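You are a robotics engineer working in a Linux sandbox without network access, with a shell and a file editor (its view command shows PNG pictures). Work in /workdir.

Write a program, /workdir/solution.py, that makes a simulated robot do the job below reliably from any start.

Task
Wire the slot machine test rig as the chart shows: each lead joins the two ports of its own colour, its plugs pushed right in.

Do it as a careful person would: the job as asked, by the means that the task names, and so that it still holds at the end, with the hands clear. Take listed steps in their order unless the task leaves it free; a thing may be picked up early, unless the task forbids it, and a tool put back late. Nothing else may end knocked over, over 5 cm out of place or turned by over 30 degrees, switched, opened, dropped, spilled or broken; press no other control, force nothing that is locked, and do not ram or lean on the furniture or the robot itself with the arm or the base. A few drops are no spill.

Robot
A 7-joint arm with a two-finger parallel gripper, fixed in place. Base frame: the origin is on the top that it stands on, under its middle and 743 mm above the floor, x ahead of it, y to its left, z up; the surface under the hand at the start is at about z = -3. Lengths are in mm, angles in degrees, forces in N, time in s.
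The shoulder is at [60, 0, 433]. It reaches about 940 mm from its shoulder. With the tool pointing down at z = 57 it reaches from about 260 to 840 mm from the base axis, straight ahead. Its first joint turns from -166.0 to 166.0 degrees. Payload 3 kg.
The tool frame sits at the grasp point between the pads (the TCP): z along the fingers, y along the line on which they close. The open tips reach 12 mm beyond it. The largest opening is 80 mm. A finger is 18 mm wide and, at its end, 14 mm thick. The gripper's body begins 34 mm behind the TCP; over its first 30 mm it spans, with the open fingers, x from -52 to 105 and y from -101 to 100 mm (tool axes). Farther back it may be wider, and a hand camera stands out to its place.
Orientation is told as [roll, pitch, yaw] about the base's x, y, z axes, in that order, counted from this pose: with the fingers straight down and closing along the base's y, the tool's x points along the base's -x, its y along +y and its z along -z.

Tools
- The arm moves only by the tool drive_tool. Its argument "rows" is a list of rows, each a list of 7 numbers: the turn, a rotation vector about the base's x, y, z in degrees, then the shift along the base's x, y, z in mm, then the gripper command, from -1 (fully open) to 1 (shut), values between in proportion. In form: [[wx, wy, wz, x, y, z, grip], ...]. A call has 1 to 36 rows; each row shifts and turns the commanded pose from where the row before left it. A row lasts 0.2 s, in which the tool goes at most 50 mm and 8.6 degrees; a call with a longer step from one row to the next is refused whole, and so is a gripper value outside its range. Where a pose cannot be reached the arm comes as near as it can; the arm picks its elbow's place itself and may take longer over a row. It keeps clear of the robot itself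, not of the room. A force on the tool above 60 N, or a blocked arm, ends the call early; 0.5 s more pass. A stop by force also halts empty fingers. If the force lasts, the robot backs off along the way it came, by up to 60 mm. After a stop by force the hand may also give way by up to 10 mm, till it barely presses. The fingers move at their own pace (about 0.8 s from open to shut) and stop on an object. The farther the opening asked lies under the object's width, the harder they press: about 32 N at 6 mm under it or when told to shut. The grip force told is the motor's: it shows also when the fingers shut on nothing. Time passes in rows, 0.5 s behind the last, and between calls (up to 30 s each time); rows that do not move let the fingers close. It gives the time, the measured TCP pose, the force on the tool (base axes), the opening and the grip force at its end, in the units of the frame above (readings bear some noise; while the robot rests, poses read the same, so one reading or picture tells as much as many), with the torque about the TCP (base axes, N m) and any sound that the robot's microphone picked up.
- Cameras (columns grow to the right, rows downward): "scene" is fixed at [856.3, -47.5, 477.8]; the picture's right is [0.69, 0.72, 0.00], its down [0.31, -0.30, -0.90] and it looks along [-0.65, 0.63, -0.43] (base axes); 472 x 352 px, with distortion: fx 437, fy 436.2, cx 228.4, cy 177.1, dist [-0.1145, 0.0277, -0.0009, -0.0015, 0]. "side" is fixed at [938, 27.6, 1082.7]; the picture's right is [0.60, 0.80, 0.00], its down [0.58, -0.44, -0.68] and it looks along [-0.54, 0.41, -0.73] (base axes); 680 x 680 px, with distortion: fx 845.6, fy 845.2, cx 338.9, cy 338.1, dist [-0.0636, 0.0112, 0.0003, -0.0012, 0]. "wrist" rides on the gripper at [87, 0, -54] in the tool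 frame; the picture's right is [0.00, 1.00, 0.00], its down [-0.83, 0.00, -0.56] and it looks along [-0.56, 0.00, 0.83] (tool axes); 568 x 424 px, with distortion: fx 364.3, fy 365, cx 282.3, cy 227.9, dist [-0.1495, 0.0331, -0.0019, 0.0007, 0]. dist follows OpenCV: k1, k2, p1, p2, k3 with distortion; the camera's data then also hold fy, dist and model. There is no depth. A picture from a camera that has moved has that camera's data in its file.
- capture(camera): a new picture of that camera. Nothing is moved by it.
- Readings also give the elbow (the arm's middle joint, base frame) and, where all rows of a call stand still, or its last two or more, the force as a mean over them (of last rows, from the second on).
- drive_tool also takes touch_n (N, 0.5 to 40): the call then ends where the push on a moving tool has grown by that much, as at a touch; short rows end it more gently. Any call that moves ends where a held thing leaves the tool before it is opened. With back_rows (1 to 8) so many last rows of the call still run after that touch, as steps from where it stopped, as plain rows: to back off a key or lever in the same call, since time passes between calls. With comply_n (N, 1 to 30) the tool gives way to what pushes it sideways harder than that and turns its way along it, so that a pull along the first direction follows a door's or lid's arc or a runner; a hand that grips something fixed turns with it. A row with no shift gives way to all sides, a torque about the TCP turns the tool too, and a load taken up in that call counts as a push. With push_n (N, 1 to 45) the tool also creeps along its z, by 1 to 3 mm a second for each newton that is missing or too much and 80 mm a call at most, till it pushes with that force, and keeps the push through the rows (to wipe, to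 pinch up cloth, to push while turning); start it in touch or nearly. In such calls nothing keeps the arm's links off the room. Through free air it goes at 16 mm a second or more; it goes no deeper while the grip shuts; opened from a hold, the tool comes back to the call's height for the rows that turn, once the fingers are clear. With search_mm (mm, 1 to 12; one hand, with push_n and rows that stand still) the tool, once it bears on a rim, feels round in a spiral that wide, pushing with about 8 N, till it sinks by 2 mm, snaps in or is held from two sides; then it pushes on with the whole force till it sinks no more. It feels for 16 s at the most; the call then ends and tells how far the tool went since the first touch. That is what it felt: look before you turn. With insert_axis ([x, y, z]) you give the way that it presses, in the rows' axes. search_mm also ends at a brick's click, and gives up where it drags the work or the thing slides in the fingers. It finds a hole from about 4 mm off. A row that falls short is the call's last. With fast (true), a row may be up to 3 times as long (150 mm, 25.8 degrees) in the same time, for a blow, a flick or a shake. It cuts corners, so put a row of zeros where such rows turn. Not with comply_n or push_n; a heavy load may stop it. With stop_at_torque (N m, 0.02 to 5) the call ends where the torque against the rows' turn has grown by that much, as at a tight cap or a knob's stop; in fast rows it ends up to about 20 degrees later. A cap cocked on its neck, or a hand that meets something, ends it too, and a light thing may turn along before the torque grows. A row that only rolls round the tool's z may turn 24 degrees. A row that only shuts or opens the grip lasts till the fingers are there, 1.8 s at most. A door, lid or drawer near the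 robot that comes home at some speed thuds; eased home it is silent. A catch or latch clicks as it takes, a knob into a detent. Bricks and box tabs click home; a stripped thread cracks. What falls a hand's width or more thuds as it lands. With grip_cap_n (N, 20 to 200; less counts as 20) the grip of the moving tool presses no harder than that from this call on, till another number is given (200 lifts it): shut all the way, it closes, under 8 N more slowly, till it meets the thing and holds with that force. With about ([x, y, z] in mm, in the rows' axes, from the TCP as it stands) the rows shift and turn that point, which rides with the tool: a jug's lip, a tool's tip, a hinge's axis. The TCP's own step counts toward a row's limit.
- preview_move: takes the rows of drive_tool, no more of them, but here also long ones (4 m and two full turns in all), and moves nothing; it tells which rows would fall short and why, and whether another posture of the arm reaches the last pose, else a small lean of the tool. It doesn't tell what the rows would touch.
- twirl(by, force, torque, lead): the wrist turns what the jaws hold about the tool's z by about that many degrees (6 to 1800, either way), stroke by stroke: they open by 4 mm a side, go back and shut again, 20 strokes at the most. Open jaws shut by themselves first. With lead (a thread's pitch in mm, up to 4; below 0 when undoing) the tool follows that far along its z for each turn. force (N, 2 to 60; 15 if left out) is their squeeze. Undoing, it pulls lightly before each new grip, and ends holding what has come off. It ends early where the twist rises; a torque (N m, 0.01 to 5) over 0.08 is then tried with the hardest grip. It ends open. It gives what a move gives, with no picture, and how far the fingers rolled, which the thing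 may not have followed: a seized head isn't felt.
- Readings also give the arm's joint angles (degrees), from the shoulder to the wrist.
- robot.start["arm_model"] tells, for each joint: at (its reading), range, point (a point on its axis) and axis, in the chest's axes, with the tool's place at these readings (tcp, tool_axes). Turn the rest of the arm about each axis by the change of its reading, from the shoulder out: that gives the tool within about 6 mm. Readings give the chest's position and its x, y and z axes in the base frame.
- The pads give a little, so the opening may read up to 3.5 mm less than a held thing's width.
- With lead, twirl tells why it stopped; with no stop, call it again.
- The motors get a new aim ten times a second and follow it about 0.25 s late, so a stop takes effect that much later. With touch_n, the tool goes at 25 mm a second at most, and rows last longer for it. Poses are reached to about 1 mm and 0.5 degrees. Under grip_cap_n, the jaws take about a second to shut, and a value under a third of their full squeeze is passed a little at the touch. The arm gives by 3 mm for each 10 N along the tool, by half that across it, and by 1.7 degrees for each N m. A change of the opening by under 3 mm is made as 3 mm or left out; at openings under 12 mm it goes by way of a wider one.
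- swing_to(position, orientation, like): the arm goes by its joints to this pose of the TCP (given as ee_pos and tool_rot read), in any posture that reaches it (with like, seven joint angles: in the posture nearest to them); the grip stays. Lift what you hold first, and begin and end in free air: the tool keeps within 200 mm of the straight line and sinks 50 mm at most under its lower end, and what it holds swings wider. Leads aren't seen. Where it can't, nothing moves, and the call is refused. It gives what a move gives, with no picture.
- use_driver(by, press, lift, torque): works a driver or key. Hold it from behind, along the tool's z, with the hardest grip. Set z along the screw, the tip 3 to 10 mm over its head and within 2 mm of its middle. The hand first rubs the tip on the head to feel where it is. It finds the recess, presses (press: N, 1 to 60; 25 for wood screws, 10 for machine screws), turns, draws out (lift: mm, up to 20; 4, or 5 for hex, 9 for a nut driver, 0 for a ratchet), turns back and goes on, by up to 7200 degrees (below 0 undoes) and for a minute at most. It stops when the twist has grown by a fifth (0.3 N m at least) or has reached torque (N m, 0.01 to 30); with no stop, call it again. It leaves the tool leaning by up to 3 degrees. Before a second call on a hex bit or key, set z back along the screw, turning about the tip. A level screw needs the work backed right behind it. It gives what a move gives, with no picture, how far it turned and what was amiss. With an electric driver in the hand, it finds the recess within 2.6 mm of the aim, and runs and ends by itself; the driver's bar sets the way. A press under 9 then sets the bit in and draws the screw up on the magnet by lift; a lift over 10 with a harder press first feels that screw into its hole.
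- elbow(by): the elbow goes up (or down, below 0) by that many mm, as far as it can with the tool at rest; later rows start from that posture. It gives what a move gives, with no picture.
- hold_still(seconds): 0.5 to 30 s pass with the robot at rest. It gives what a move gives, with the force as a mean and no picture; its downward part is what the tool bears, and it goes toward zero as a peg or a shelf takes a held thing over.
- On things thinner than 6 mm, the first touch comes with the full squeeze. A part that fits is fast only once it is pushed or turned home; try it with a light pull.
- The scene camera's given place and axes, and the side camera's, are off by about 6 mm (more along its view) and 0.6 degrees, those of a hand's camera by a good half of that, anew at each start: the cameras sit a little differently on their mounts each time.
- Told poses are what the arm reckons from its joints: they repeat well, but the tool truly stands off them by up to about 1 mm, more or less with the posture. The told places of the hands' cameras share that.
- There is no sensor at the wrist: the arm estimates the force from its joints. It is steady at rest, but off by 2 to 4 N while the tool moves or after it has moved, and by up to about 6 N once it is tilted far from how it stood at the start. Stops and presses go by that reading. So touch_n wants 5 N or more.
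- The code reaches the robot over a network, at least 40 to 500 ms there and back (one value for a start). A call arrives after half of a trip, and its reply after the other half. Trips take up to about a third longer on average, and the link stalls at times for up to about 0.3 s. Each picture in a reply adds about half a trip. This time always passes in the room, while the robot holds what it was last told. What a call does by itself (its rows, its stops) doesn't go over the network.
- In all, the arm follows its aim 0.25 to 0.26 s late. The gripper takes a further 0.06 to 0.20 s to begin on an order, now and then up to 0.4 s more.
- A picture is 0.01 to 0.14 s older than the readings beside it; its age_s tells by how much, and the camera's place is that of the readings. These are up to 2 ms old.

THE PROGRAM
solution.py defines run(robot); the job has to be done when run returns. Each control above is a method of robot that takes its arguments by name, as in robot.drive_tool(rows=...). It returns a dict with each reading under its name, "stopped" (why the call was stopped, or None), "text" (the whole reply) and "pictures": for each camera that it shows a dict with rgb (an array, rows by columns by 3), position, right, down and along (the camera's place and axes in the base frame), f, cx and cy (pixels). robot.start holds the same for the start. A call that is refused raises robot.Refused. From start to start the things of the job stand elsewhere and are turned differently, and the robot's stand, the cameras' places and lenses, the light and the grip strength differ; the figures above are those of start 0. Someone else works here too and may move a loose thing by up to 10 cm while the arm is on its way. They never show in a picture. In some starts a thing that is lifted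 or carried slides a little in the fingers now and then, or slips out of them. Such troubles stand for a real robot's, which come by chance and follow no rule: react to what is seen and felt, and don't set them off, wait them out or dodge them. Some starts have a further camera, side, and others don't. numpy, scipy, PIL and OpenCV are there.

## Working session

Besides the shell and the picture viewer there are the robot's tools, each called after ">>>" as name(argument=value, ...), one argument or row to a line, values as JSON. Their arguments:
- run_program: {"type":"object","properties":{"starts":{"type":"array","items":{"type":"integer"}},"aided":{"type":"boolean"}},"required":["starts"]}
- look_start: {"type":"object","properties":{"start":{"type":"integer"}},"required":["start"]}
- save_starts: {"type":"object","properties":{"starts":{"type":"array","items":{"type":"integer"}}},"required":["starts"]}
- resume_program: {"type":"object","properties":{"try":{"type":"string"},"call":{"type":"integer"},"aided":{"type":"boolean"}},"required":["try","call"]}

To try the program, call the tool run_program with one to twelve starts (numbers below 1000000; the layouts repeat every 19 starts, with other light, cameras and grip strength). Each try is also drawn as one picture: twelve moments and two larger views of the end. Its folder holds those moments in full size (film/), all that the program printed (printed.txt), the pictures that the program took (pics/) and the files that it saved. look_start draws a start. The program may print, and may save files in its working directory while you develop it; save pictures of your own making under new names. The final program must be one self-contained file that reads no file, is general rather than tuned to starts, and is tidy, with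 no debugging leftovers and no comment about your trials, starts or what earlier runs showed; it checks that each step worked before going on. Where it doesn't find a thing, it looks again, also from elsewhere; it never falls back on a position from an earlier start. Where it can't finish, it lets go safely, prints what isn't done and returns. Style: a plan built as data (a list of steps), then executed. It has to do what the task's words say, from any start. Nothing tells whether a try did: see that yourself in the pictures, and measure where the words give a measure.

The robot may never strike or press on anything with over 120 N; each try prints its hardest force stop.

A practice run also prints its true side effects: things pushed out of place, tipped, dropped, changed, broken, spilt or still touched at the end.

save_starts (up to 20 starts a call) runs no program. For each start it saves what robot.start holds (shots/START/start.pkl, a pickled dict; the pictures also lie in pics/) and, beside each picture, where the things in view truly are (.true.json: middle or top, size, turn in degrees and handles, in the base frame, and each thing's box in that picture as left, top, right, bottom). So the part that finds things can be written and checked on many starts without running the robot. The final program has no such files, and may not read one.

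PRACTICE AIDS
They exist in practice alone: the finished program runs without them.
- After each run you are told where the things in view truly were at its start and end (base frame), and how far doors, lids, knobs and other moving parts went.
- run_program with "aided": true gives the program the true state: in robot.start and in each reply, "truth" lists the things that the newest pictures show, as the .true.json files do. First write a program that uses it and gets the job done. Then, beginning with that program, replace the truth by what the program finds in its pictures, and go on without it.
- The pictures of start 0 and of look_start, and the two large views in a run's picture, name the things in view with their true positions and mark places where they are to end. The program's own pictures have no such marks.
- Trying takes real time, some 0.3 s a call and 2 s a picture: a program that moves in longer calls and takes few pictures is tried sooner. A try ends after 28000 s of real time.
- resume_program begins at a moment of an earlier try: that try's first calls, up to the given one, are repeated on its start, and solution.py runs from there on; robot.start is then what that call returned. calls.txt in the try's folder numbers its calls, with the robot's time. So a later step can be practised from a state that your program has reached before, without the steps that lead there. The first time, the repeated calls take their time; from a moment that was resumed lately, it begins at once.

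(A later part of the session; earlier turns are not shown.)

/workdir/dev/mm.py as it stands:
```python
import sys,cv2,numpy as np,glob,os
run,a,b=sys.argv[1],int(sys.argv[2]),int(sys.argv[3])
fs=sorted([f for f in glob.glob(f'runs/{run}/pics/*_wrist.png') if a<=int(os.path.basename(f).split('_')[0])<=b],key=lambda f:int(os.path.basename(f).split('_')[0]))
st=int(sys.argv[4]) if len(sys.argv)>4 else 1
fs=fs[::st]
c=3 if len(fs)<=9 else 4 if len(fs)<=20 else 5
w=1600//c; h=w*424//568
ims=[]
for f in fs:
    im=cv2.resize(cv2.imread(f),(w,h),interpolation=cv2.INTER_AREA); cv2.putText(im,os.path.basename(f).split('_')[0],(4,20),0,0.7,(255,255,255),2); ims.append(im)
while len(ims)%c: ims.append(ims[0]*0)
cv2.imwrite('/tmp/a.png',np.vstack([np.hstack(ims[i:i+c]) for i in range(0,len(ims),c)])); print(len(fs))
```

>>> run_program(
  starts=[855000,855001,855002,855004,855005,855006,855009,855012,855013,855015,855016,855018],
)

```text
start 855000: the program ran to its end; ended at 792 s after 577 calls; force stops 0; side effects: none; picture: runs/068_start855000/film.png
truly, at the start (base frame, mm): red lead middle [324.0, 370.0, -1.0]; red plug middle [188.0, 473.0, 4.0], turned 110.0 degrees; red plug middle [281.0, 183.0, 4.0], turned 132.0 degrees; yellow lead middle [324.0, 387.0, 2.0]; yellow plug middle [266.0, 458.0, 5.0], turned 81.0 degrees; yellow plug middle [254.0, 304.0, 4.0], turned 123.0 degrees; green lead middle [225.0, 619.0, 0.0]; green plug middle [147.0, 573.0, 4.0], turned 83.0 degrees; green plug middle [169.0, 651.0, 4.0], turned 121.0 degrees; blue lead middle [229.0, 680.0, -1.0]; blue plug middle [192.0, 532.0, 4.0], turned 98.0 degrees; blue plug middle [72.0, 805.0, 4.0], turned 70.0 degrees
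truly, at the end (base frame, mm): red lead middle [267.0, 307.0, 8.0]; red plug middle [147.0, 446.0, 26.0], turned 103.0 degrees; red plug middle [220.0, 134.0, 27.0], turned 103.0 degrees; yellow lead middle [236.0, 349.0, 22.0]; yellow plug middle [156.0, 399.0, 27.0], turned 103.0 degrees; yellow plug middle [186.0, 270.0, 27.0], turned 103.0 degrees; green lead middle [172.0, 618.0, 20.0]; green plug middle [123.0, 539.0, 27.0], turned 103.0 degrees; green plug middle [93.0, 669.0, 26.0], turned 103.0 degrees; blue lead middle [181.0, 672.0, 9.0]; blue plug middle [136.0, 493.0, 27.0], turned 103.0 degrees; blue plug middle [63.0, 806.0, 27.0], turned 103.0 degrees
All eight plugs are in.

start 855001: the program ran to its end; ended at 1355 s after 975 calls; force stops 0; side effects: none; picture: runs/068_start855001/film.png
truly, at the start (base frame, mm): red lead middle [332.0, -330.0, -3.0]; red plug middle [515.0, -217.0, 2.0], turned -33.0 degrees; red plug middle [196.0, -277.0, 2.0], turned -22.0 degrees; yellow lead middle [279.0, -278.0, -2.0]; yellow plug middle [360.0, -219.0, 2.0], turned -37.0 degrees; yellow plug middle [244.0, -205.0, 2.0], turned -15.0 degrees; green lead middle [723.0, -233.0, 4.0]; green plug middle [669.0, -166.0, 2.0], turned 4.0 degrees; green plug middle [760.0, -170.0, 5.0], turned 0.0 degrees; blue lead middle [731.0, -205.0, -2.0]; blue plug middle [553.0, -134.0, 2.0], turned 33.0 degrees; blue plug middle [855.0, -85.0, 2.0], turned 5.0 degrees; wiring chart middle [367.0, 202.0, 128.0], turned 13.0 degrees
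truly, at the end (base frame, mm): red lead middle [355.0, -238.0, 7.0]; red plug middle [492.0, -123.0, 25.0], turned 11.0 degrees; red plug middle [177.0, -184.0, 25.0], turned 11.0 degrees; yellow lead middle [393.0, -208.0, 18.0]; yellow plug middle [445.0, -131.0, 25.0], turned 11.0 degrees; yellow plug middle [315.0, -156.0, 25.0], turned 11.0 degrees; green lead middle [651.0, -134.0, 13.0]; green plug middle [717.0, -78.0, 25.0], turned 11.0 degrees; green plug middle [587.0, -103.0, 25.0], turned 11.0 degrees; blue lead middle [693.0, -146.0, 18.0]; blue plug middle [854.0, -54.0, 25.0], turned 9.0 degrees; blue plug middle [540.0, -114.0, 25.0], turned 11.0 degrees; wiring chart middle [367.0, 202.0, 128.0], turned 13.0 degrees
truly, parts that move: white pizza box inner wall turns from 90 (shut) to 0 (open) degrees: 0 at the start, 0 to 0 on the way, 0 at the end
All eight plugs are in.

start 855002: the program ran to its end; ended at 744 s after 560 calls; force stops 0; side effects: none; picture: runs/068_start855002/film.png
truly, at the start (base frame, mm): red lead middle [340.0, -400.0, -1.0]; red plug middle [528.0, -393.0, 4.0], turned -34.0 degrees; red plug middle [142.0, -320.0, 4.0], turned 42.0 degrees; yellow lead middle [346.0, -332.0, 0.0]; yellow plug middle [391.0, -270.0, 4.0], turned 13.0 degrees; yellow plug middle [285.0, -257.0, 4.0], turned 8.0 degrees; green lead middle [630.0, -358.0, 3.0]; green plug middle [556.0, -307.0, 5.0], turned 12.0 degrees; green plug middle [699.0, -277.0, 4.0], turned -17.0 degrees; blue lead middle [668.0, -348.0, 0.0]; blue plug middle [511.0, -257.0, 4.0], turned 5.0 degrees; blue plug middle [827.0, -253.0, 4.0], turned -8.0 degrees
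truly, at the end (base frame, mm): red lead middle [331.0, -302.0, 8.0]; red plug middle [490.0, -221.0, 27.0], turned 0.0 degrees; red plug middle [169.0, -220.0, 26.0], turned 0.0 degrees; yellow lead middle [375.0, -284.0, 21.0]; yellow plug middle [442.0, -219.0, 27.0], turned 0.0 degrees; yellow plug middle [309.0, -218.0, 27.0], turned 0.0 degrees; green lead middle [653.0, -286.0, 22.0]; green plug middle [587.0, -220.0, 27.0], turned 0.0 degrees; green plug middle [719.0, -220.0, 27.0], turned 0.0 degrees; blue lead middle [703.0, -307.0, 9.0]; blue plug middle [538.0, -221.0, 27.0], turned 0.0 degrees; blue plug middle [859.0, -223.0, 27.0], turned -2.0 degrees; wiring chart middle [609.0, 97.0, 130.0], turned -12.0 degrees
truly, parts that move: white pizza box inner wall turns from 90 (shut) to 0 (open) degrees: 0 at the start, 0 to 0 on the way, 0 at the end
All eight plugs are in.

start 855004: the program ran to its end; ended at 676 s after 541 calls; force stops 0; side effects: none; picture: runs/068_start855004/film.png
truly, at the start (base frame, mm): red lead middle [236.0, -449.0, -8.0]; red plug middle [377.0, -369.0, -2.0], turned 10.0 degrees; red plug middle [114.0, -343.0, -2.0], turned -26.0 degrees; yellow lead middle [275.0, -344.0, -6.0]; yellow plug middle [303.0, -270.0, -2.0], turned 31.0 degrees; yellow plug middle [193.0, -292.0, -2.0], turned 25.0 degrees; green lead middle [613.0, -409.0, -6.0]; green plug middle [560.0, -335.0, -2.0], turned 2.0 degrees; green plug middle [675.0, -344.0, -2.0], turned -8.0 degrees; blue lead middle [609.0, -436.0, -7.0]; blue plug middle [466.0, -368.0, -2.0], turned -33.0 degrees; blue plug middle [778.0, -353.0, -2.0], turned 0.0 degrees; salami baguette middle [-143.0, -297.0, 14.0], turned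 1.0 degrees; serving board middle [-141.0, -252.0, -3.0], turned -4.0 degrees; courgette baguette middle [-137.0, -205.0, 14.0], turned -7.0 degrees
truly, at the end (base frame, mm): red lead middle [267.0, -346.0, 2.0]; red plug middle [430.0, -270.0, 21.0], turned -4.0 degrees; red plug middle [110.0, -249.0, 21.0], turned -4.0 degrees; yellow lead middle [311.0, -326.0, 15.0]; yellow plug middle [383.0, -265.0, 21.0], turned -4.0 degrees; yellow plug middle [250.0, -256.0, 20.0], turned -4.0 degrees; green lead middle [588.0, -344.0, 15.0]; green plug middle [526.0, -274.0, 21.0], turned -4.0 degrees; green plug middle [659.0, -283.0, 21.0], turned -4.0 degrees; blue lead middle [640.0, -371.0, 2.0]; blue plug middle [479.0, -273.0, 21.0], turned -4.0 degrees; blue plug middle [798.0, -294.0, 21.0], turned -6.0 degrees; wiring chart middle [572.0, 15.0, 124.0], turned -3.0 degrees
truly, parts that move: white pizza box inner wall turns from 90 (shut) to 0 (open) degrees: 0 at the start, 0 to 0 on the way, 0 at the end
All eight plugs are in.

start 855005: the program ran to its end; ended at 641 s after 516 calls; force stops 0; side effects: none; picture: runs/068_start855005/film.png
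truly, at the start (base frame, mm): red lead middle [358.0, -404.0, -5.0]; red plug middle [474.0, -303.0, 2.0], turned 21.0 degrees; red plug middle [202.0, -309.0, 2.0], turned 13.0 degrees; yellow lead middle [323.0, -335.0, -3.0]; yellow plug middle [405.0, -299.0, 2.0], turned -31.0 degrees; yellow plug middle [279.0, -242.0, 2.0], turned 12.0 degrees; green lead middle [647.0, -322.0, -3.0]; green plug middle [569.0, -272.0, 2.0], turned 19.0 degrees; green plug middle [694.0, -239.0, 2.0], turned 6.0 degrees; blue lead middle [654.0, -377.0, -3.0]; blue plug middle [493.0, -271.0, 2.0], turned -5.0 degrees; blue plug middle [825.0, -299.0, 2.0], turned -29.0 degrees; salami baguette middle [-95.0, -292.0, 17.0], turned 7.0 degrees; serving board middle [-97.0, -247.0, 0.0], turned 2.0 degrees; courgette baguette middle [-98.0, -200.0, 17.0], turned -1.0 degrees
truly, at the end (base frame, mm): red lead middle [314.0, -299.0, 6.0]; red plug middle [473.0, -209.0, 24.0], turned 2.0 degrees; red plug middle [153.0, -219.0, 24.0], turned 2.0 degrees; yellow lead middle [361.0, -277.0, 17.0]; yellow plug middle [425.0, -209.0, 24.0], turned 2.0 degrees; yellow plug middle [292.0, -213.0, 24.0], turned 2.0 degrees; green lead middle [638.0, -267.0, 19.0]; green plug middle [570.0, -204.0, 24.0], turned 2.0 degrees; green plug middle [702.0, -200.0, 24.0], turned 2.0 degrees; blue lead middle [700.0, -289.0, 7.0]; blue plug middle [521.0, -207.0, 24.0], turned 2.0 degrees; blue plug middle [842.0, -197.0, 24.0], turned 1.0 degrees; wiring chart middle [481.0, 119.0, 127.0], turned -11.0 degrees
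truly, parts that move: white pizza box inner wall turns from 90 (shut) to 0 (open) degrees: 0 at the start, 0 to 0 on the way, 0 at the end
All eight plugs are in.

start 855006: the program ran to its end; ended at 640 s after 441 calls; force stops 0; side effects: none; picture: runs/068_start855006/film.png
truly, at the start (base frame, mm): red lead middle [517.0, 481.0, -7.0]; red plug middle [335.0, 444.0, -2.0], turned 133.0 degrees; red plug middle [589.0, 355.0, -2.0], turned 128.0 degrees; yellow lead middle [497.0, 421.0, -6.0]; yellow plug middle [412.0, 414.0, -2.0], turned 144.0 degrees; yellow plug middle [495.0, 326.0, -2.0], turned 140.0 degrees; green lead middle [141.0, 397.0, -6.0]; green plug middle [233.0, 365.0, -2.0], turned -141.0 degrees; green plug middle [67.0, 312.0, -2.0], turned 144.0 degrees; blue lead middle [95.0, 458.0, -7.0]; blue plug middle [244.0, 414.0, -2.0], turned 147.0 degrees; blue plug middle [-56.0, 346.0, -2.0], turned -171.0 degrees
truly, at the end (base frame, mm): red lead middle [468.0, 390.0, 2.0]; red plug middle [326.0, 290.0, 20.0], turned -173.0 degrees; red plug middle [645.0, 329.0, 21.0], turned -173.0 degrees; yellow lead middle [433.0, 367.0, 13.0]; yellow plug middle [374.0, 294.0, 20.0], turned -173.0 degrees; yellow plug middle [506.0, 310.0, 21.0], turned -173.0 degrees; green lead middle [161.0, 334.0, 12.0]; green plug middle [231.0, 276.0, 20.0], turned -173.0 degrees; green plug middle [99.0, 261.0, 21.0], turned -173.0 degrees; blue lead middle [101.0, 352.0, 1.0]; blue plug middle [279.0, 284.0, 20.0], turned -174.0 degrees; blue plug middle [-40.0, 245.0, 21.0], turned -173.0 degrees; wiring chart middle [433.0, -33.0, 123.0], turned -167.0 degrees
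truly, parts that move: white pizza box inner wall turns from 90 (shut) to 0 (open) degrees: 0 at the start, 0 to 0 on the way, 0 at the end
All eight plugs are in.

start 855009: the program ran to its end; ended at 876 s after 582 calls; force stops 0; side effects: none; picture: runs/068_start855009/film.png
truly, at the start (base frame, mm): red lead middle [188.0, -469.0, 0.0]; red plug middle [356.0, -461.0, 6.0], turned -23.0 degrees; red plug middle [96.0, -302.0, 6.0], turned -15.0 degrees; yellow lead middle [210.0, -425.0, 1.0]; yellow plug middle [287.0, -404.0, 6.0], turned -29.0 degrees; yellow plug middle [220.0, -338.0, 6.0], turned -44.0 degrees; green lead middle [543.0, -493.0, 1.0]; green plug middle [507.0, -428.0, 6.0], turned -1.0 degrees; green plug middle [622.0, -433.0, 6.0], turned -62.0 degrees; blue lead middle [538.0, -530.0, 1.0]; blue plug middle [392.0, -398.0, 6.0], turned 14.0 degrees; blue plug middle [719.0, -488.0, 6.0], turned -25.0 degrees; wiring chart middle [407.0, -39.0, 131.0], turned -27.0 degrees
truly, at the end (base frame, mm): red lead middle [214.0, -372.0, 10.0]; red plug middle [390.0, -320.0, 28.0], turned -11.0 degrees; red plug middle [75.0, -258.0, 28.0], turned -11.0 degrees; yellow lead middle [265.0, -361.0, 23.0]; yellow plug middle [343.0, -309.0, 28.0], turned -12.0 degrees; yellow plug middle [213.0, -283.0, 29.0], turned -11.0 degrees; green lead middle [534.0, -413.0, 18.0]; green plug middle [485.0, -337.0, 28.0], turned -10.0 degrees; green plug middle [615.0, -362.0, 28.0], turned -11.0 degrees; blue lead middle [579.0, -442.0, 10.0]; blue plug middle [437.0, -329.0, 28.0], turned -11.0 degrees; blue plug middle [752.0, -391.0, 28.0], turned -11.0 degrees; wiring chart middle [407.0, -39.0, 131.0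], turned -27.0 degrees
truly, parts that move: white pizza box inner wall turns from 90 (shut) to 0 (open) degrees: 0 at the start, 0 to 0 on the way, 0 at the end
All eight plugs are in.

start 855012: the program ran to its end; ended at 667 s after 504 calls; force stops 0; side effects: none; picture: runs/068_start855012/film.png
truly, at the start (base frame, mm): red lead middle [308.0, -400.0, -7.0]; red plug middle [425.0, -236.0, -2.0], turned 6.0 degrees; red plug middle [170.0, -383.0, -2.0], turned -7.0 degrees; yellow lead middle [330.0, -334.0, -6.0]; yellow plug middle [373.0, -260.0, -2.0], turned 10.0 degrees; yellow plug middle [295.0, -273.0, -2.0], turned -23.0 degrees; green lead middle [689.0, -289.0, -6.0]; green plug middle [639.0, -228.0, -2.0], turned 2.0 degrees; green plug middle [693.0, -219.0, -2.0], turned 40.0 degrees; blue lead middle [647.0, -377.0, -7.0]; blue plug middle [495.0, -368.0, -2.0], turned -10.0 degrees; blue plug middle [795.0, -226.0, -2.0], turned -11.0 degrees; salami baguette middle [-105.0, -315.0, 14.0], turned 8.0 degrees; serving board middle [-107.0, -270.0, -3.0], turned 3.0 degrees
truly, at the end (base frame, mm): red lead middle [308.0, -316.0, 3.0]; red plug middle [462.0, -222.0, 21.0], turned 3.0 degrees; red plug middle [142.0, -238.0, 21.0], turned 3.0 degrees; yellow lead middle [352.0, -291.0, 15.0]; yellow plug middle [415.0, -223.0, 21.0], turned 3.0 degrees; yellow plug middle [282.0, -229.0, 21.0], turned 3.0 degrees; green lead middle [628.0, -278.0, 16.0]; green plug middle [559.0, -215.0, 21.0], turned 3.0 degrees; green plug middle [691.0, -209.0, 21.0], turned 2.0 degrees; blue lead middle [682.0, -299.0, 3.0]; blue plug middle [511.0, -220.0, 21.0], turned 3.0 degrees; blue plug middle [831.0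, -204.0, 21.0], turned 2.0 degrees; wiring chart middle [516.0, 118.0, 124.0], turned 8.0 degrees
All eight plugs are in.

start 855013: the program ran to its end; ended at 832 s after 541 calls; force stops 0; side effects: none; picture: runs/068_start855013/film.png
truly, at the start (base frame, mm): red lead middle [448.0, 293.0, -3.0]; red plug middle [308.0, 392.0, 3.0], turned 106.0 degrees; red plug middle [386.0, 138.0, 3.0], turned 120.0 degrees; yellow lead middle [391.0, 298.0, -1.0]; yellow plug middle [317.0, 338.0, 3.0], turned 100.0 degrees; yellow plug middle [325.0, 268.0, 3.0], turned 71.0 degrees; green lead middle [417.0, 543.0, -1.0]; green plug middle [343.0, 528.0, 3.0], turned 44.0 degrees; green plug middle [378.0, 631.0, 3.0], turned 60.0 degrees; blue lead middle [473.0, 515.0, -3.0]; blue plug middle [304.0, 456.0, 3.0], turned 46.0 degrees; blue plug middle [481.0, 687.0, 3.0], turned 51.0 degrees; wiring chart middle [-34.0, 463.0, 128.0], turned 90.0 degrees
truly, at the end (base frame, mm): red lead middle [339.0, 238.0, 7.0]; red plug middle [284.0, 414.0, 26.0], turned 80.0 degrees; red plug middle [232.0, 97.0, 26.0], turned 81.0 degrees; yellow lead middle [328.0, 291.0, 20.0]; yellow plug middle [274.0, 367.0, 26.0], turned 81.0 degrees; yellow plug middle [253.0, 236.0, 26.0], turned 81.0 degrees; green lead middle [373.0, 566.0, 18.0]; green plug middle [298.0, 509.0, 26.0], turned 81.0 degrees; green plug middle [319.0, 640.0, 25.0], turned 81.0 degrees; blue lead middle [405.0, 612.0, 7.0]; blue plug middle [292.0, 462.0, 26.0], turned 81.0 degrees; blue plug middle [344.0, 778.0, 25.0], turned 80.0 degrees; wiring chart middle [-34.0, 463.0, 128.0], turned 90.0 degrees
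truly, parts that move: white pizza box inner wall turns from 90 (shut) to 0 (open) degrees: 0 at the start, 0 to 0 on the way, 0 at the end
All eight plugs are in.

start 855015: the program ran to its end; ended at 585 s after 421 calls; force stops 0; side effects: none; picture: runs/068_start855015/film.png
truly, at the start (base frame, mm): red lead middle [264.0, -433.0, -4.0]; red plug middle [379.0, -358.0, 0.0], turned 44.0 degrees; red plug middle [60.0, -361.0, 0.0], turned 46.0 degrees; yellow lead middle [201.0, -374.0, -4.0]; yellow plug middle [251.0, -303.0, 0.0], turned -1.0 degrees; yellow plug middle [169.0, -306.0, 0.0], turned -18.0 degrees; green lead middle [577.0, -402.0, -4.0]; green plug middle [504.0, -318.0, 0.0], turned 28.0 degrees; green plug middle [664.0, -361.0, 0.0], turned -31.0 degrees; blue lead middle [617.0, -400.0, -3.0]; blue plug middle [451.0, -295.0, 0.0], turned 10.0 degrees; blue plug middle [791.0, -335.0, 0.0], turned -10.0 degrees; wiring chart middle [527.0, 81.0, 126.0], turned 6.0 degrees
truly, at the end (base frame, mm): red lead middle [240.0, -338.0, 6.0]; red plug middle [407.0, -257.0, 23.0], turned -2.0 degrees; red plug middle [86.0, -247.0, 24.0], turned -2.0 degrees; yellow lead middle [290.0, -318.0, 18.0]; yellow plug middle [359.0, -254.0, 23.0], turned -2.0 degrees; yellow plug middle [226.0, -250.0, 24.0], turned -2.0 degrees; green lead middle [567.0, -327.0, 18.0]; green plug middle [503.0, -259.0, 23.0], turned -2.0 degrees; green plug middle [636.0, -263.0, 24.0], turned -2.0 degrees; blue lead middle [612.0, -350.0, 5.0]; blue plug middle [455.0, -259.0, 23.0], turned -1.0 degrees; blue plug middle [776.0, -269.0, 23.0], turned -2.0 degrees; wiring chart middle [527.0, 81.0, 126.0], turned 6.0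 degrees
truly, parts that move: white pizza box inner wall turns from 90 (shut) to 0 (open) degrees: 0 at the start, 0 to 0 on the way, 0 at the end
All eight plugs are in.

start 855016: the program ran to its end; ended at 714 s after 560 calls; force stops 0; side effects: none; picture: runs/068_start855016/film.png
truly, at the start (base frame, mm): red lead middle [212.0, -481.0, -17.0]; red plug middle [405.0, -433.0, 1.0], turned -34.0 degrees; red plug middle [86.0, -367.0, 1.0], turned -20.0 degrees; yellow lead middle [254.0, -407.0, -3.0]; yellow plug middle [340.0, -398.0, 1.0], turned -46.0 degrees; yellow plug middle [275.0, -324.0, 1.0], turned -53.0 degrees; green lead middle [564.0, -422.0, -3.0]; green plug middle [511.0, -346.0, 1.0], turned -4.0 degrees; green plug middle [639.0, -364.0, 1.0], turned -17.0 degrees; blue lead middle [560.0, -379.0, 0.0]; blue plug middle [400.0, -292.0, 1.0], turned 6.0 degrees; blue plug middle [713.0, -315.0, 1.0], turned 14.0 degrees; salami baguette middle [-149.0, -307.0, 17.0], turned 3.0 degrees; serving board middle [-147.0, -262.0, 0.0], turned -2.0 degrees
truly, at the end (base frame, mm): red lead middle [262.0, -344.0, 6.0]; red plug middle [424.0, -263.0, 24.0], turned -2.0 degrees; red plug middle [103.0, -252.0, 24.0], turned -2.0 degrees; yellow lead middle [307.0, -324.0, 19.0]; yellow plug middle [376.0, -260.0, 24.0], turned -3.0 degrees; yellow plug middle [244.0, -255.0, 24.0], turned -1.0 degrees; green lead middle [584.0, -333.0, 18.0]; green plug middle [520.0, -265.0, 24.0], turned -1.0 degrees; green plug middle [653.0, -270.0, 24.0], turned -2.0 degrees; blue lead middle [626.0, -329.0, 9.0]; blue plug middle [472.0, -265.0, 24.0], turned -2.0 degrees; blue plug middle [793.0, -277.0,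 24.0], turned -2.0 degrees; wiring chart middle [468.0, 50.0, 127.0], turned -13.0 degrees
All eight plugs are in.

start 855018: the program ran to its end; ended at 851 s after 683 calls; force stops 0; side effects: none; picture: runs/068_start855018/film.png
truly, at the start (base frame, mm): red lead middle [262.0, -410.0, -4.0]; red plug middle [383.0, -346.0, 1.0], turned 24.0 degrees; red plug middle [96.0, -288.0, 1.0], turned 36.0 degrees; yellow lead middle [342.0, -442.0, 0.0]; yellow plug middle [376.0, -380.0, 2.0], turned 21.0 degrees; yellow plug middle [286.0, -366.0, 1.0], turned 7.0 degrees; green lead middle [622.0, -415.0, -3.0]; green plug middle [523.0, -385.0, 1.0], turned 39.0 degrees; green plug middle [703.0, -333.0, 1.0], turned -32.0 degrees; blue lead middle [547.0, -464.0, -4.0]; blue plug middle [503.0, -326.0, 1.0], turned -51.0 degrees; blue plug middle [729.0, -444.0, 1.0], turned -55.0 degrees; salami baguette middle [-145.0, -295.0, 17.0], turned 0.0 degrees; serving board middle [-142.0, -251.0, 0.0], turned -5.0 degrees
truly, at the end (base frame, mm): red lead middle [257.0, -348.0, 5.0]; red plug middle [429.0, -278.0, 24.0], turned -5.0 degrees; red plug middle [109.0, -252.0, 24.0], turned -5.0 degrees; yellow lead middle [309.0, -333.0, 17.0]; yellow plug middle [381.0, -273.0, 23.0], turned -5.0 degrees; yellow plug middle [249.0, -262.0, 24.0], turned -5.0 degrees; green lead middle [585.0, -356.0, 19.0]; green plug middle [525.0, -285.0, 24.0], turned -5.0 degrees; green plug middle [657.0, -296.0, 24.0], turned -5.0 degrees; blue lead middle [635.0, -381.0, 6.0]; blue plug middle [477.0, -283.0, 24.0], turned -5.0 degrees; blue plug middle [797.0, -309.0, 24.0], turned -5.0 degrees; wiring chart middle [602.0, -5.0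, 126.0], turned 6.0 degrees
truly, parts that move: white pizza box front wall turns from 90 (shut) to 0 (open) degrees: -0 at the start, -0 to -0 on the way, -0 at the end
All eight plugs are in.
```

```bash
cd /workdir && python3 - <<'E'
import numpy as np
E={
855000:[(147,446),(220,134),(156,399),(186,270),(123,539),(93,669),(136,493),(63,806)],
855001:[(492,-123),(177,-184),(445,-131),(315,-156),(587,-103),(717,-78),(540,-114),(854,-54)],
855002:[(490,-221),(169,-220),(442,-219),(309,-218),(587,-220),(719,-220),(538,-221),(859,-223)],
855004:[(430,-270),(110,-249),(383,-265),(250,-256),(526,-274),(659,-283),(479,-273),(798,-294)],
855005:[(473,-209),(153,-219),(425,-209),(292,-213),(570,-204),(702,-200),(521,-207),(842,-197)],
855006:[(326,290),(645,329),(374,294),(506,310),(231,276),(99,261),(279,284),(-40,245)],
855009:[(390,-320),(75,-258),(343,-309),(213,-283),(485,-337),(615,-362),(437,-329),(752,-391)],
855012:[(462,-222),(142,-238),(415,-223),(282,-229),(559,-215),(691,-209),(511,-220),(831,-204)],
855013:[(284,414),(232,97),(274,367),(253,236),(298,509),(319,640),(292,462),(344,778)],
855015:[(407,-257),(86,-247),(359,-254),(226,-250),(503,-259),(636,-263),(455,-259),(776,-269)],
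855016:[(424,-263),(103,-252),(376,-260),(244,-255),(520,-265),(653,-270),(472,-265),(793,-277)],
855018:[(429,-278),(109,-252),(381,-273),(249,-262),(525,-285),(657,-296),(477,-283),(797,-309)]}
nose=np.array([9,9,12,12,12,12,8,8])
for s,p in E.items():
    p=np.array(p,float); u=p[7]-p[1]; u/=np.linalg.norm(u); n=np.array([-u[1],u[0]])
    U=(p-p.mean(0))@u; N=(p-p.mean(0))@n-nose/2
    r=N-np.polyval(np.polyfit(U,N,1),U)
    print(s,round(abs(r).max(),1),end='; ')
E
echo; python3 dev/mm.py 068_start855001 70 700 3
```

```text
855000 0.3; 855001 0.4; 855002 0.6; 855004 0.5; 855005 0.6; 855006 0.7; 855009 0.4; 855012 0.5; 855013 0.5; 855015 0.4; 855016 0.4; 855018 0.4; 
30
```

View /tmp/a.png

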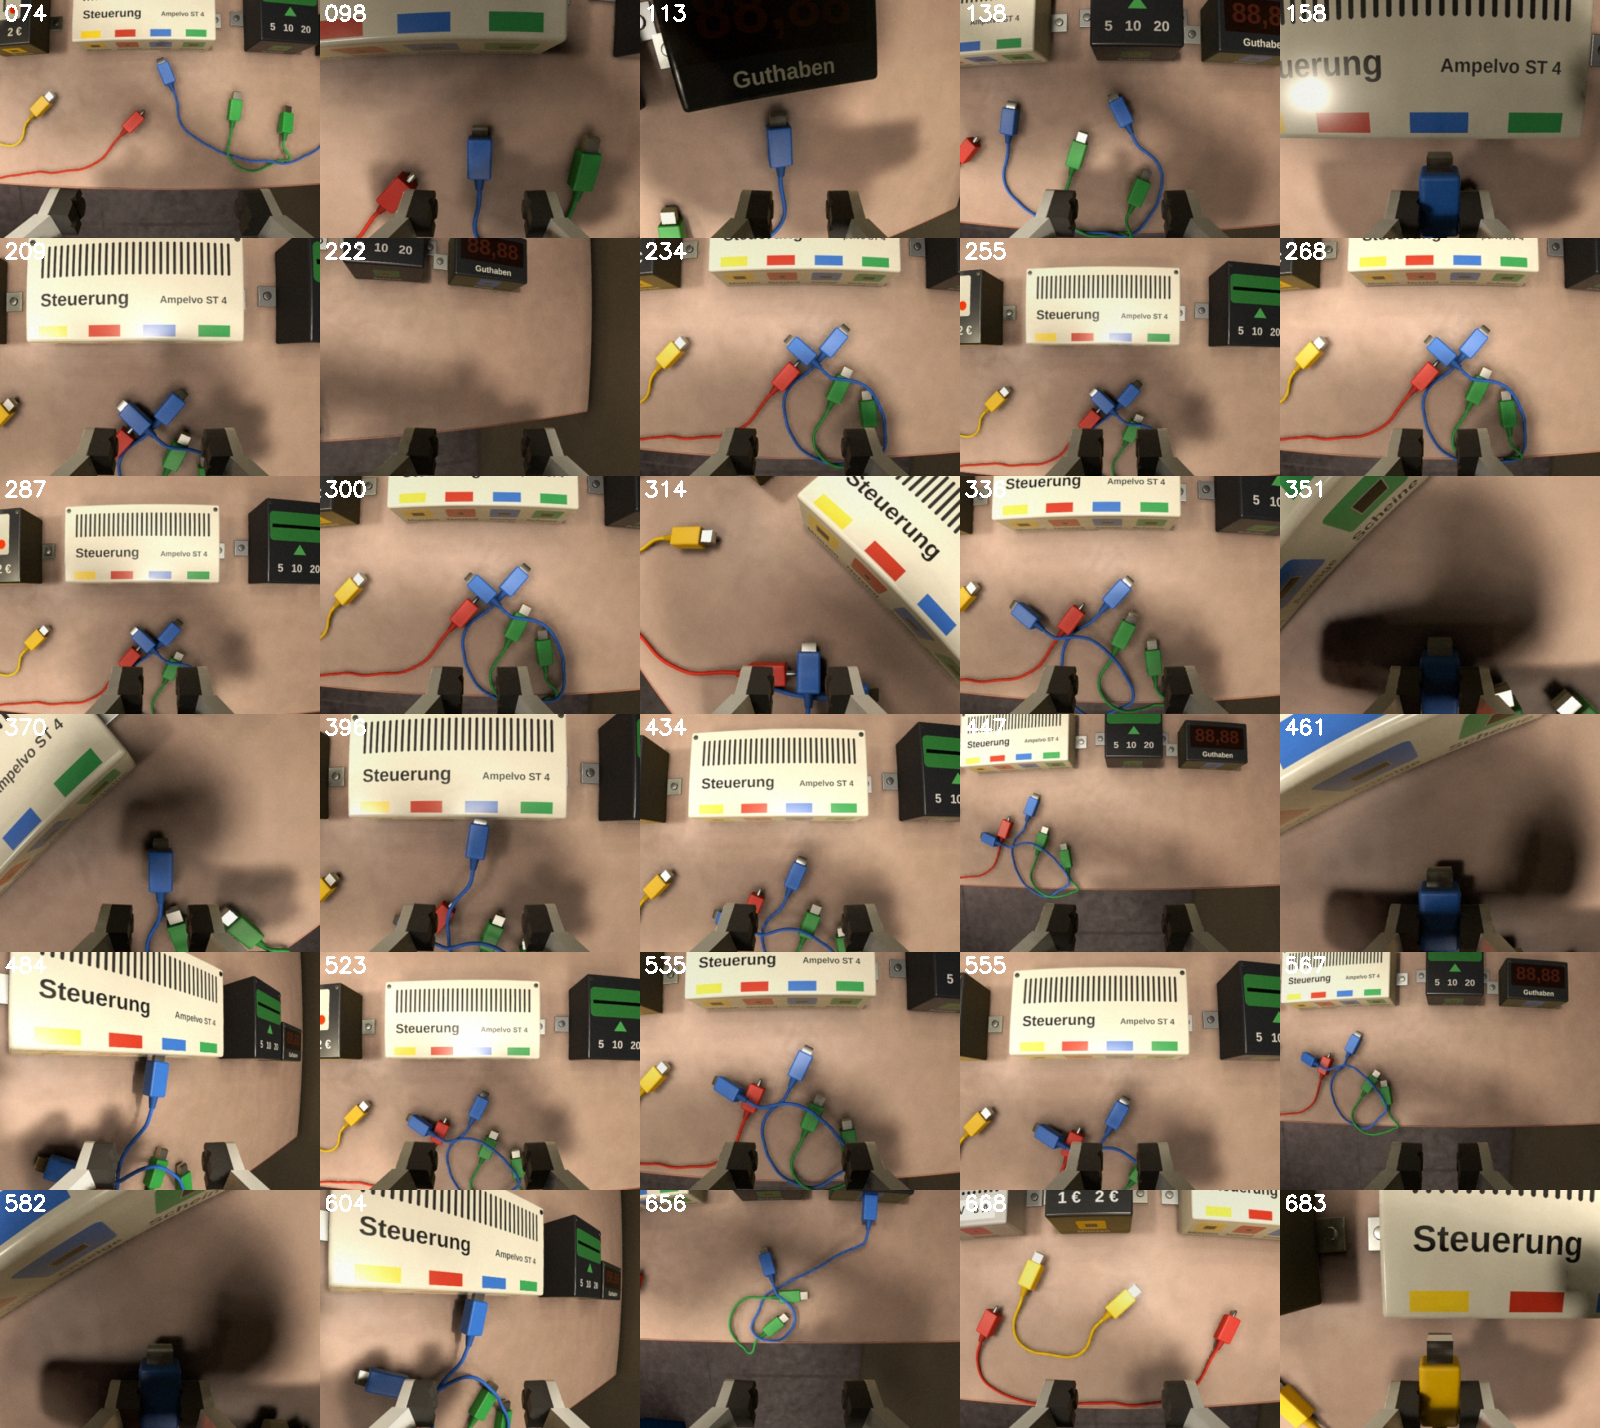

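View /workdir/runs/068_start855001/film.png

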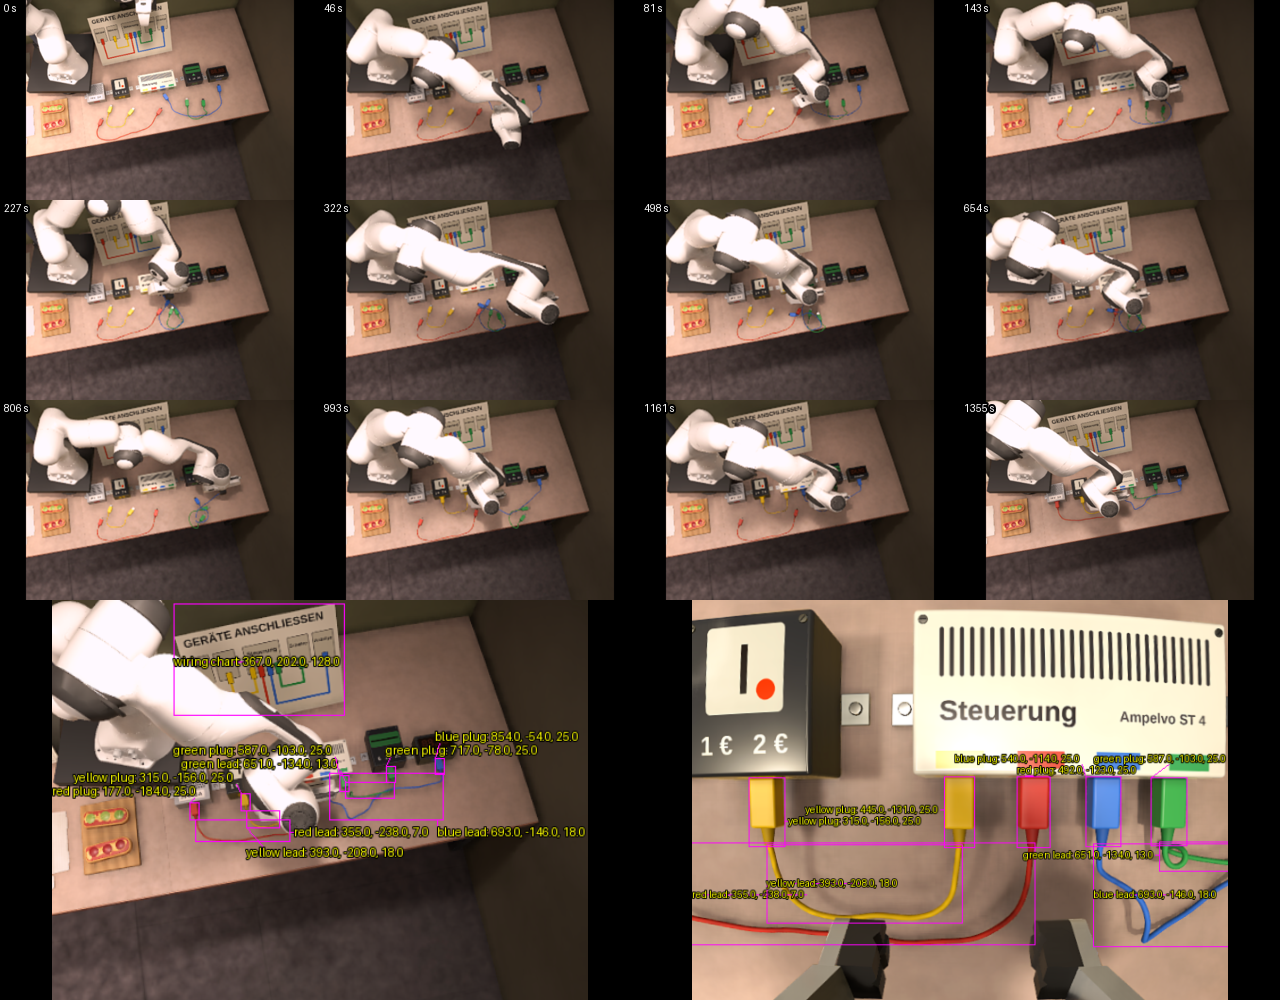

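```bash
cd /workdir && for d in runs/068_*; do echo -n "${d#runs/068_start}: regrips $(grep -c elbow $d/calls.txt) pics $(grep -c capture $d/calls.txt); "; done; echo; cmp solution.py runs/068_start855018/solution.py && cmp solution.py final.py && echo "solution.py is the tested clean build"
```

```text
855000: regrips 1 pics 79; 855001: regrips 4 pics 151; 855002: regrips 1 pics 76; 855004: regrips 1 pics 81; 855005: regrips 1 pics 71; 855006: regrips 0 pics 65; 855009: regrips 1 pics 84; 855012: regrips 1 pics 76; 855013: regrips 1 pics 76; 855015: regrips 0 pics 65; 855016: regrips 1 pics 85; 855018: regrips 1 pics 102; 
solution.py is the tested clean build
```

```bash
cd /workdir && python3 dev/mm.py 068_start855018 75 400 2 && python3 -c "
import cv2; a=cv2.imread('/tmp/a.png'); cv2.imwrite('/tmp/a.png',cv2.resize(a,None,fx=0.75,fy=0.75,interpolation=cv2.INTER_AREA))"
```

```text
21
```

View /tmp/a.png

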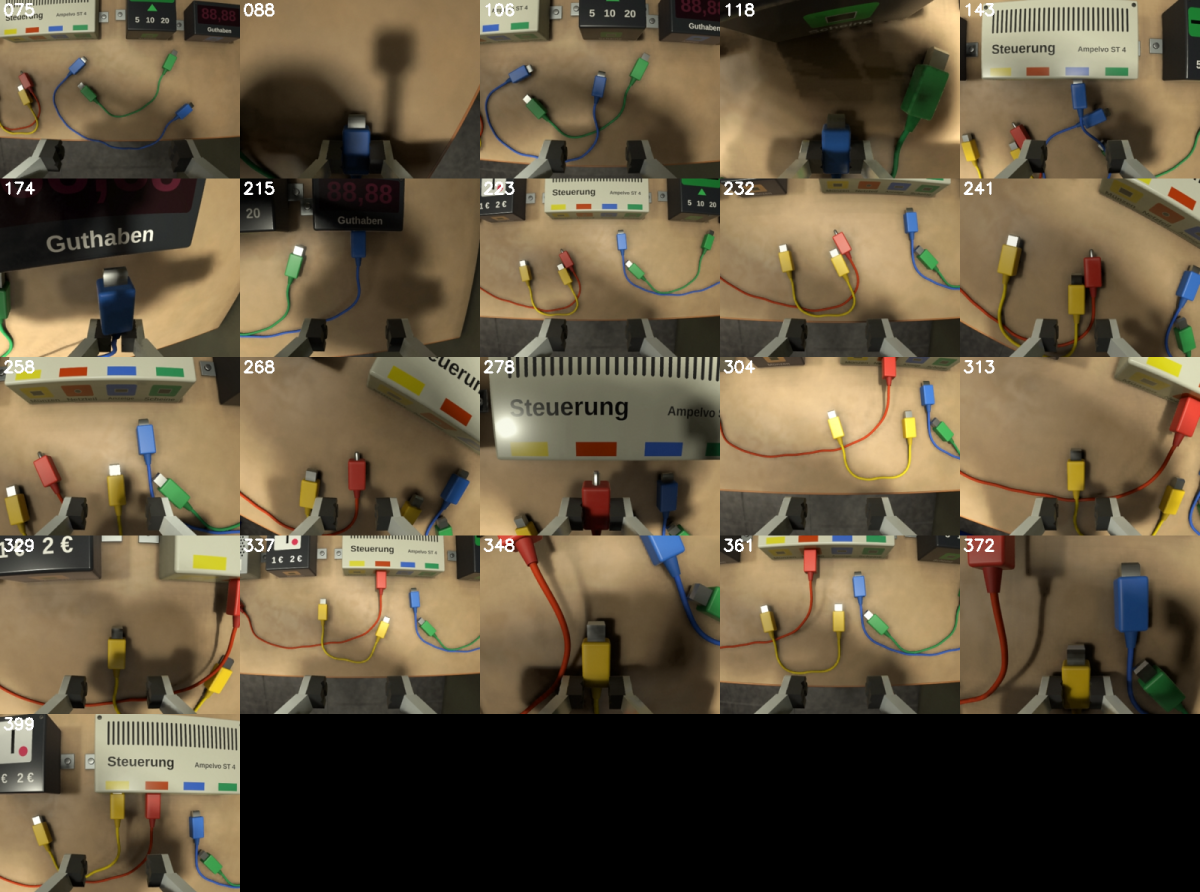

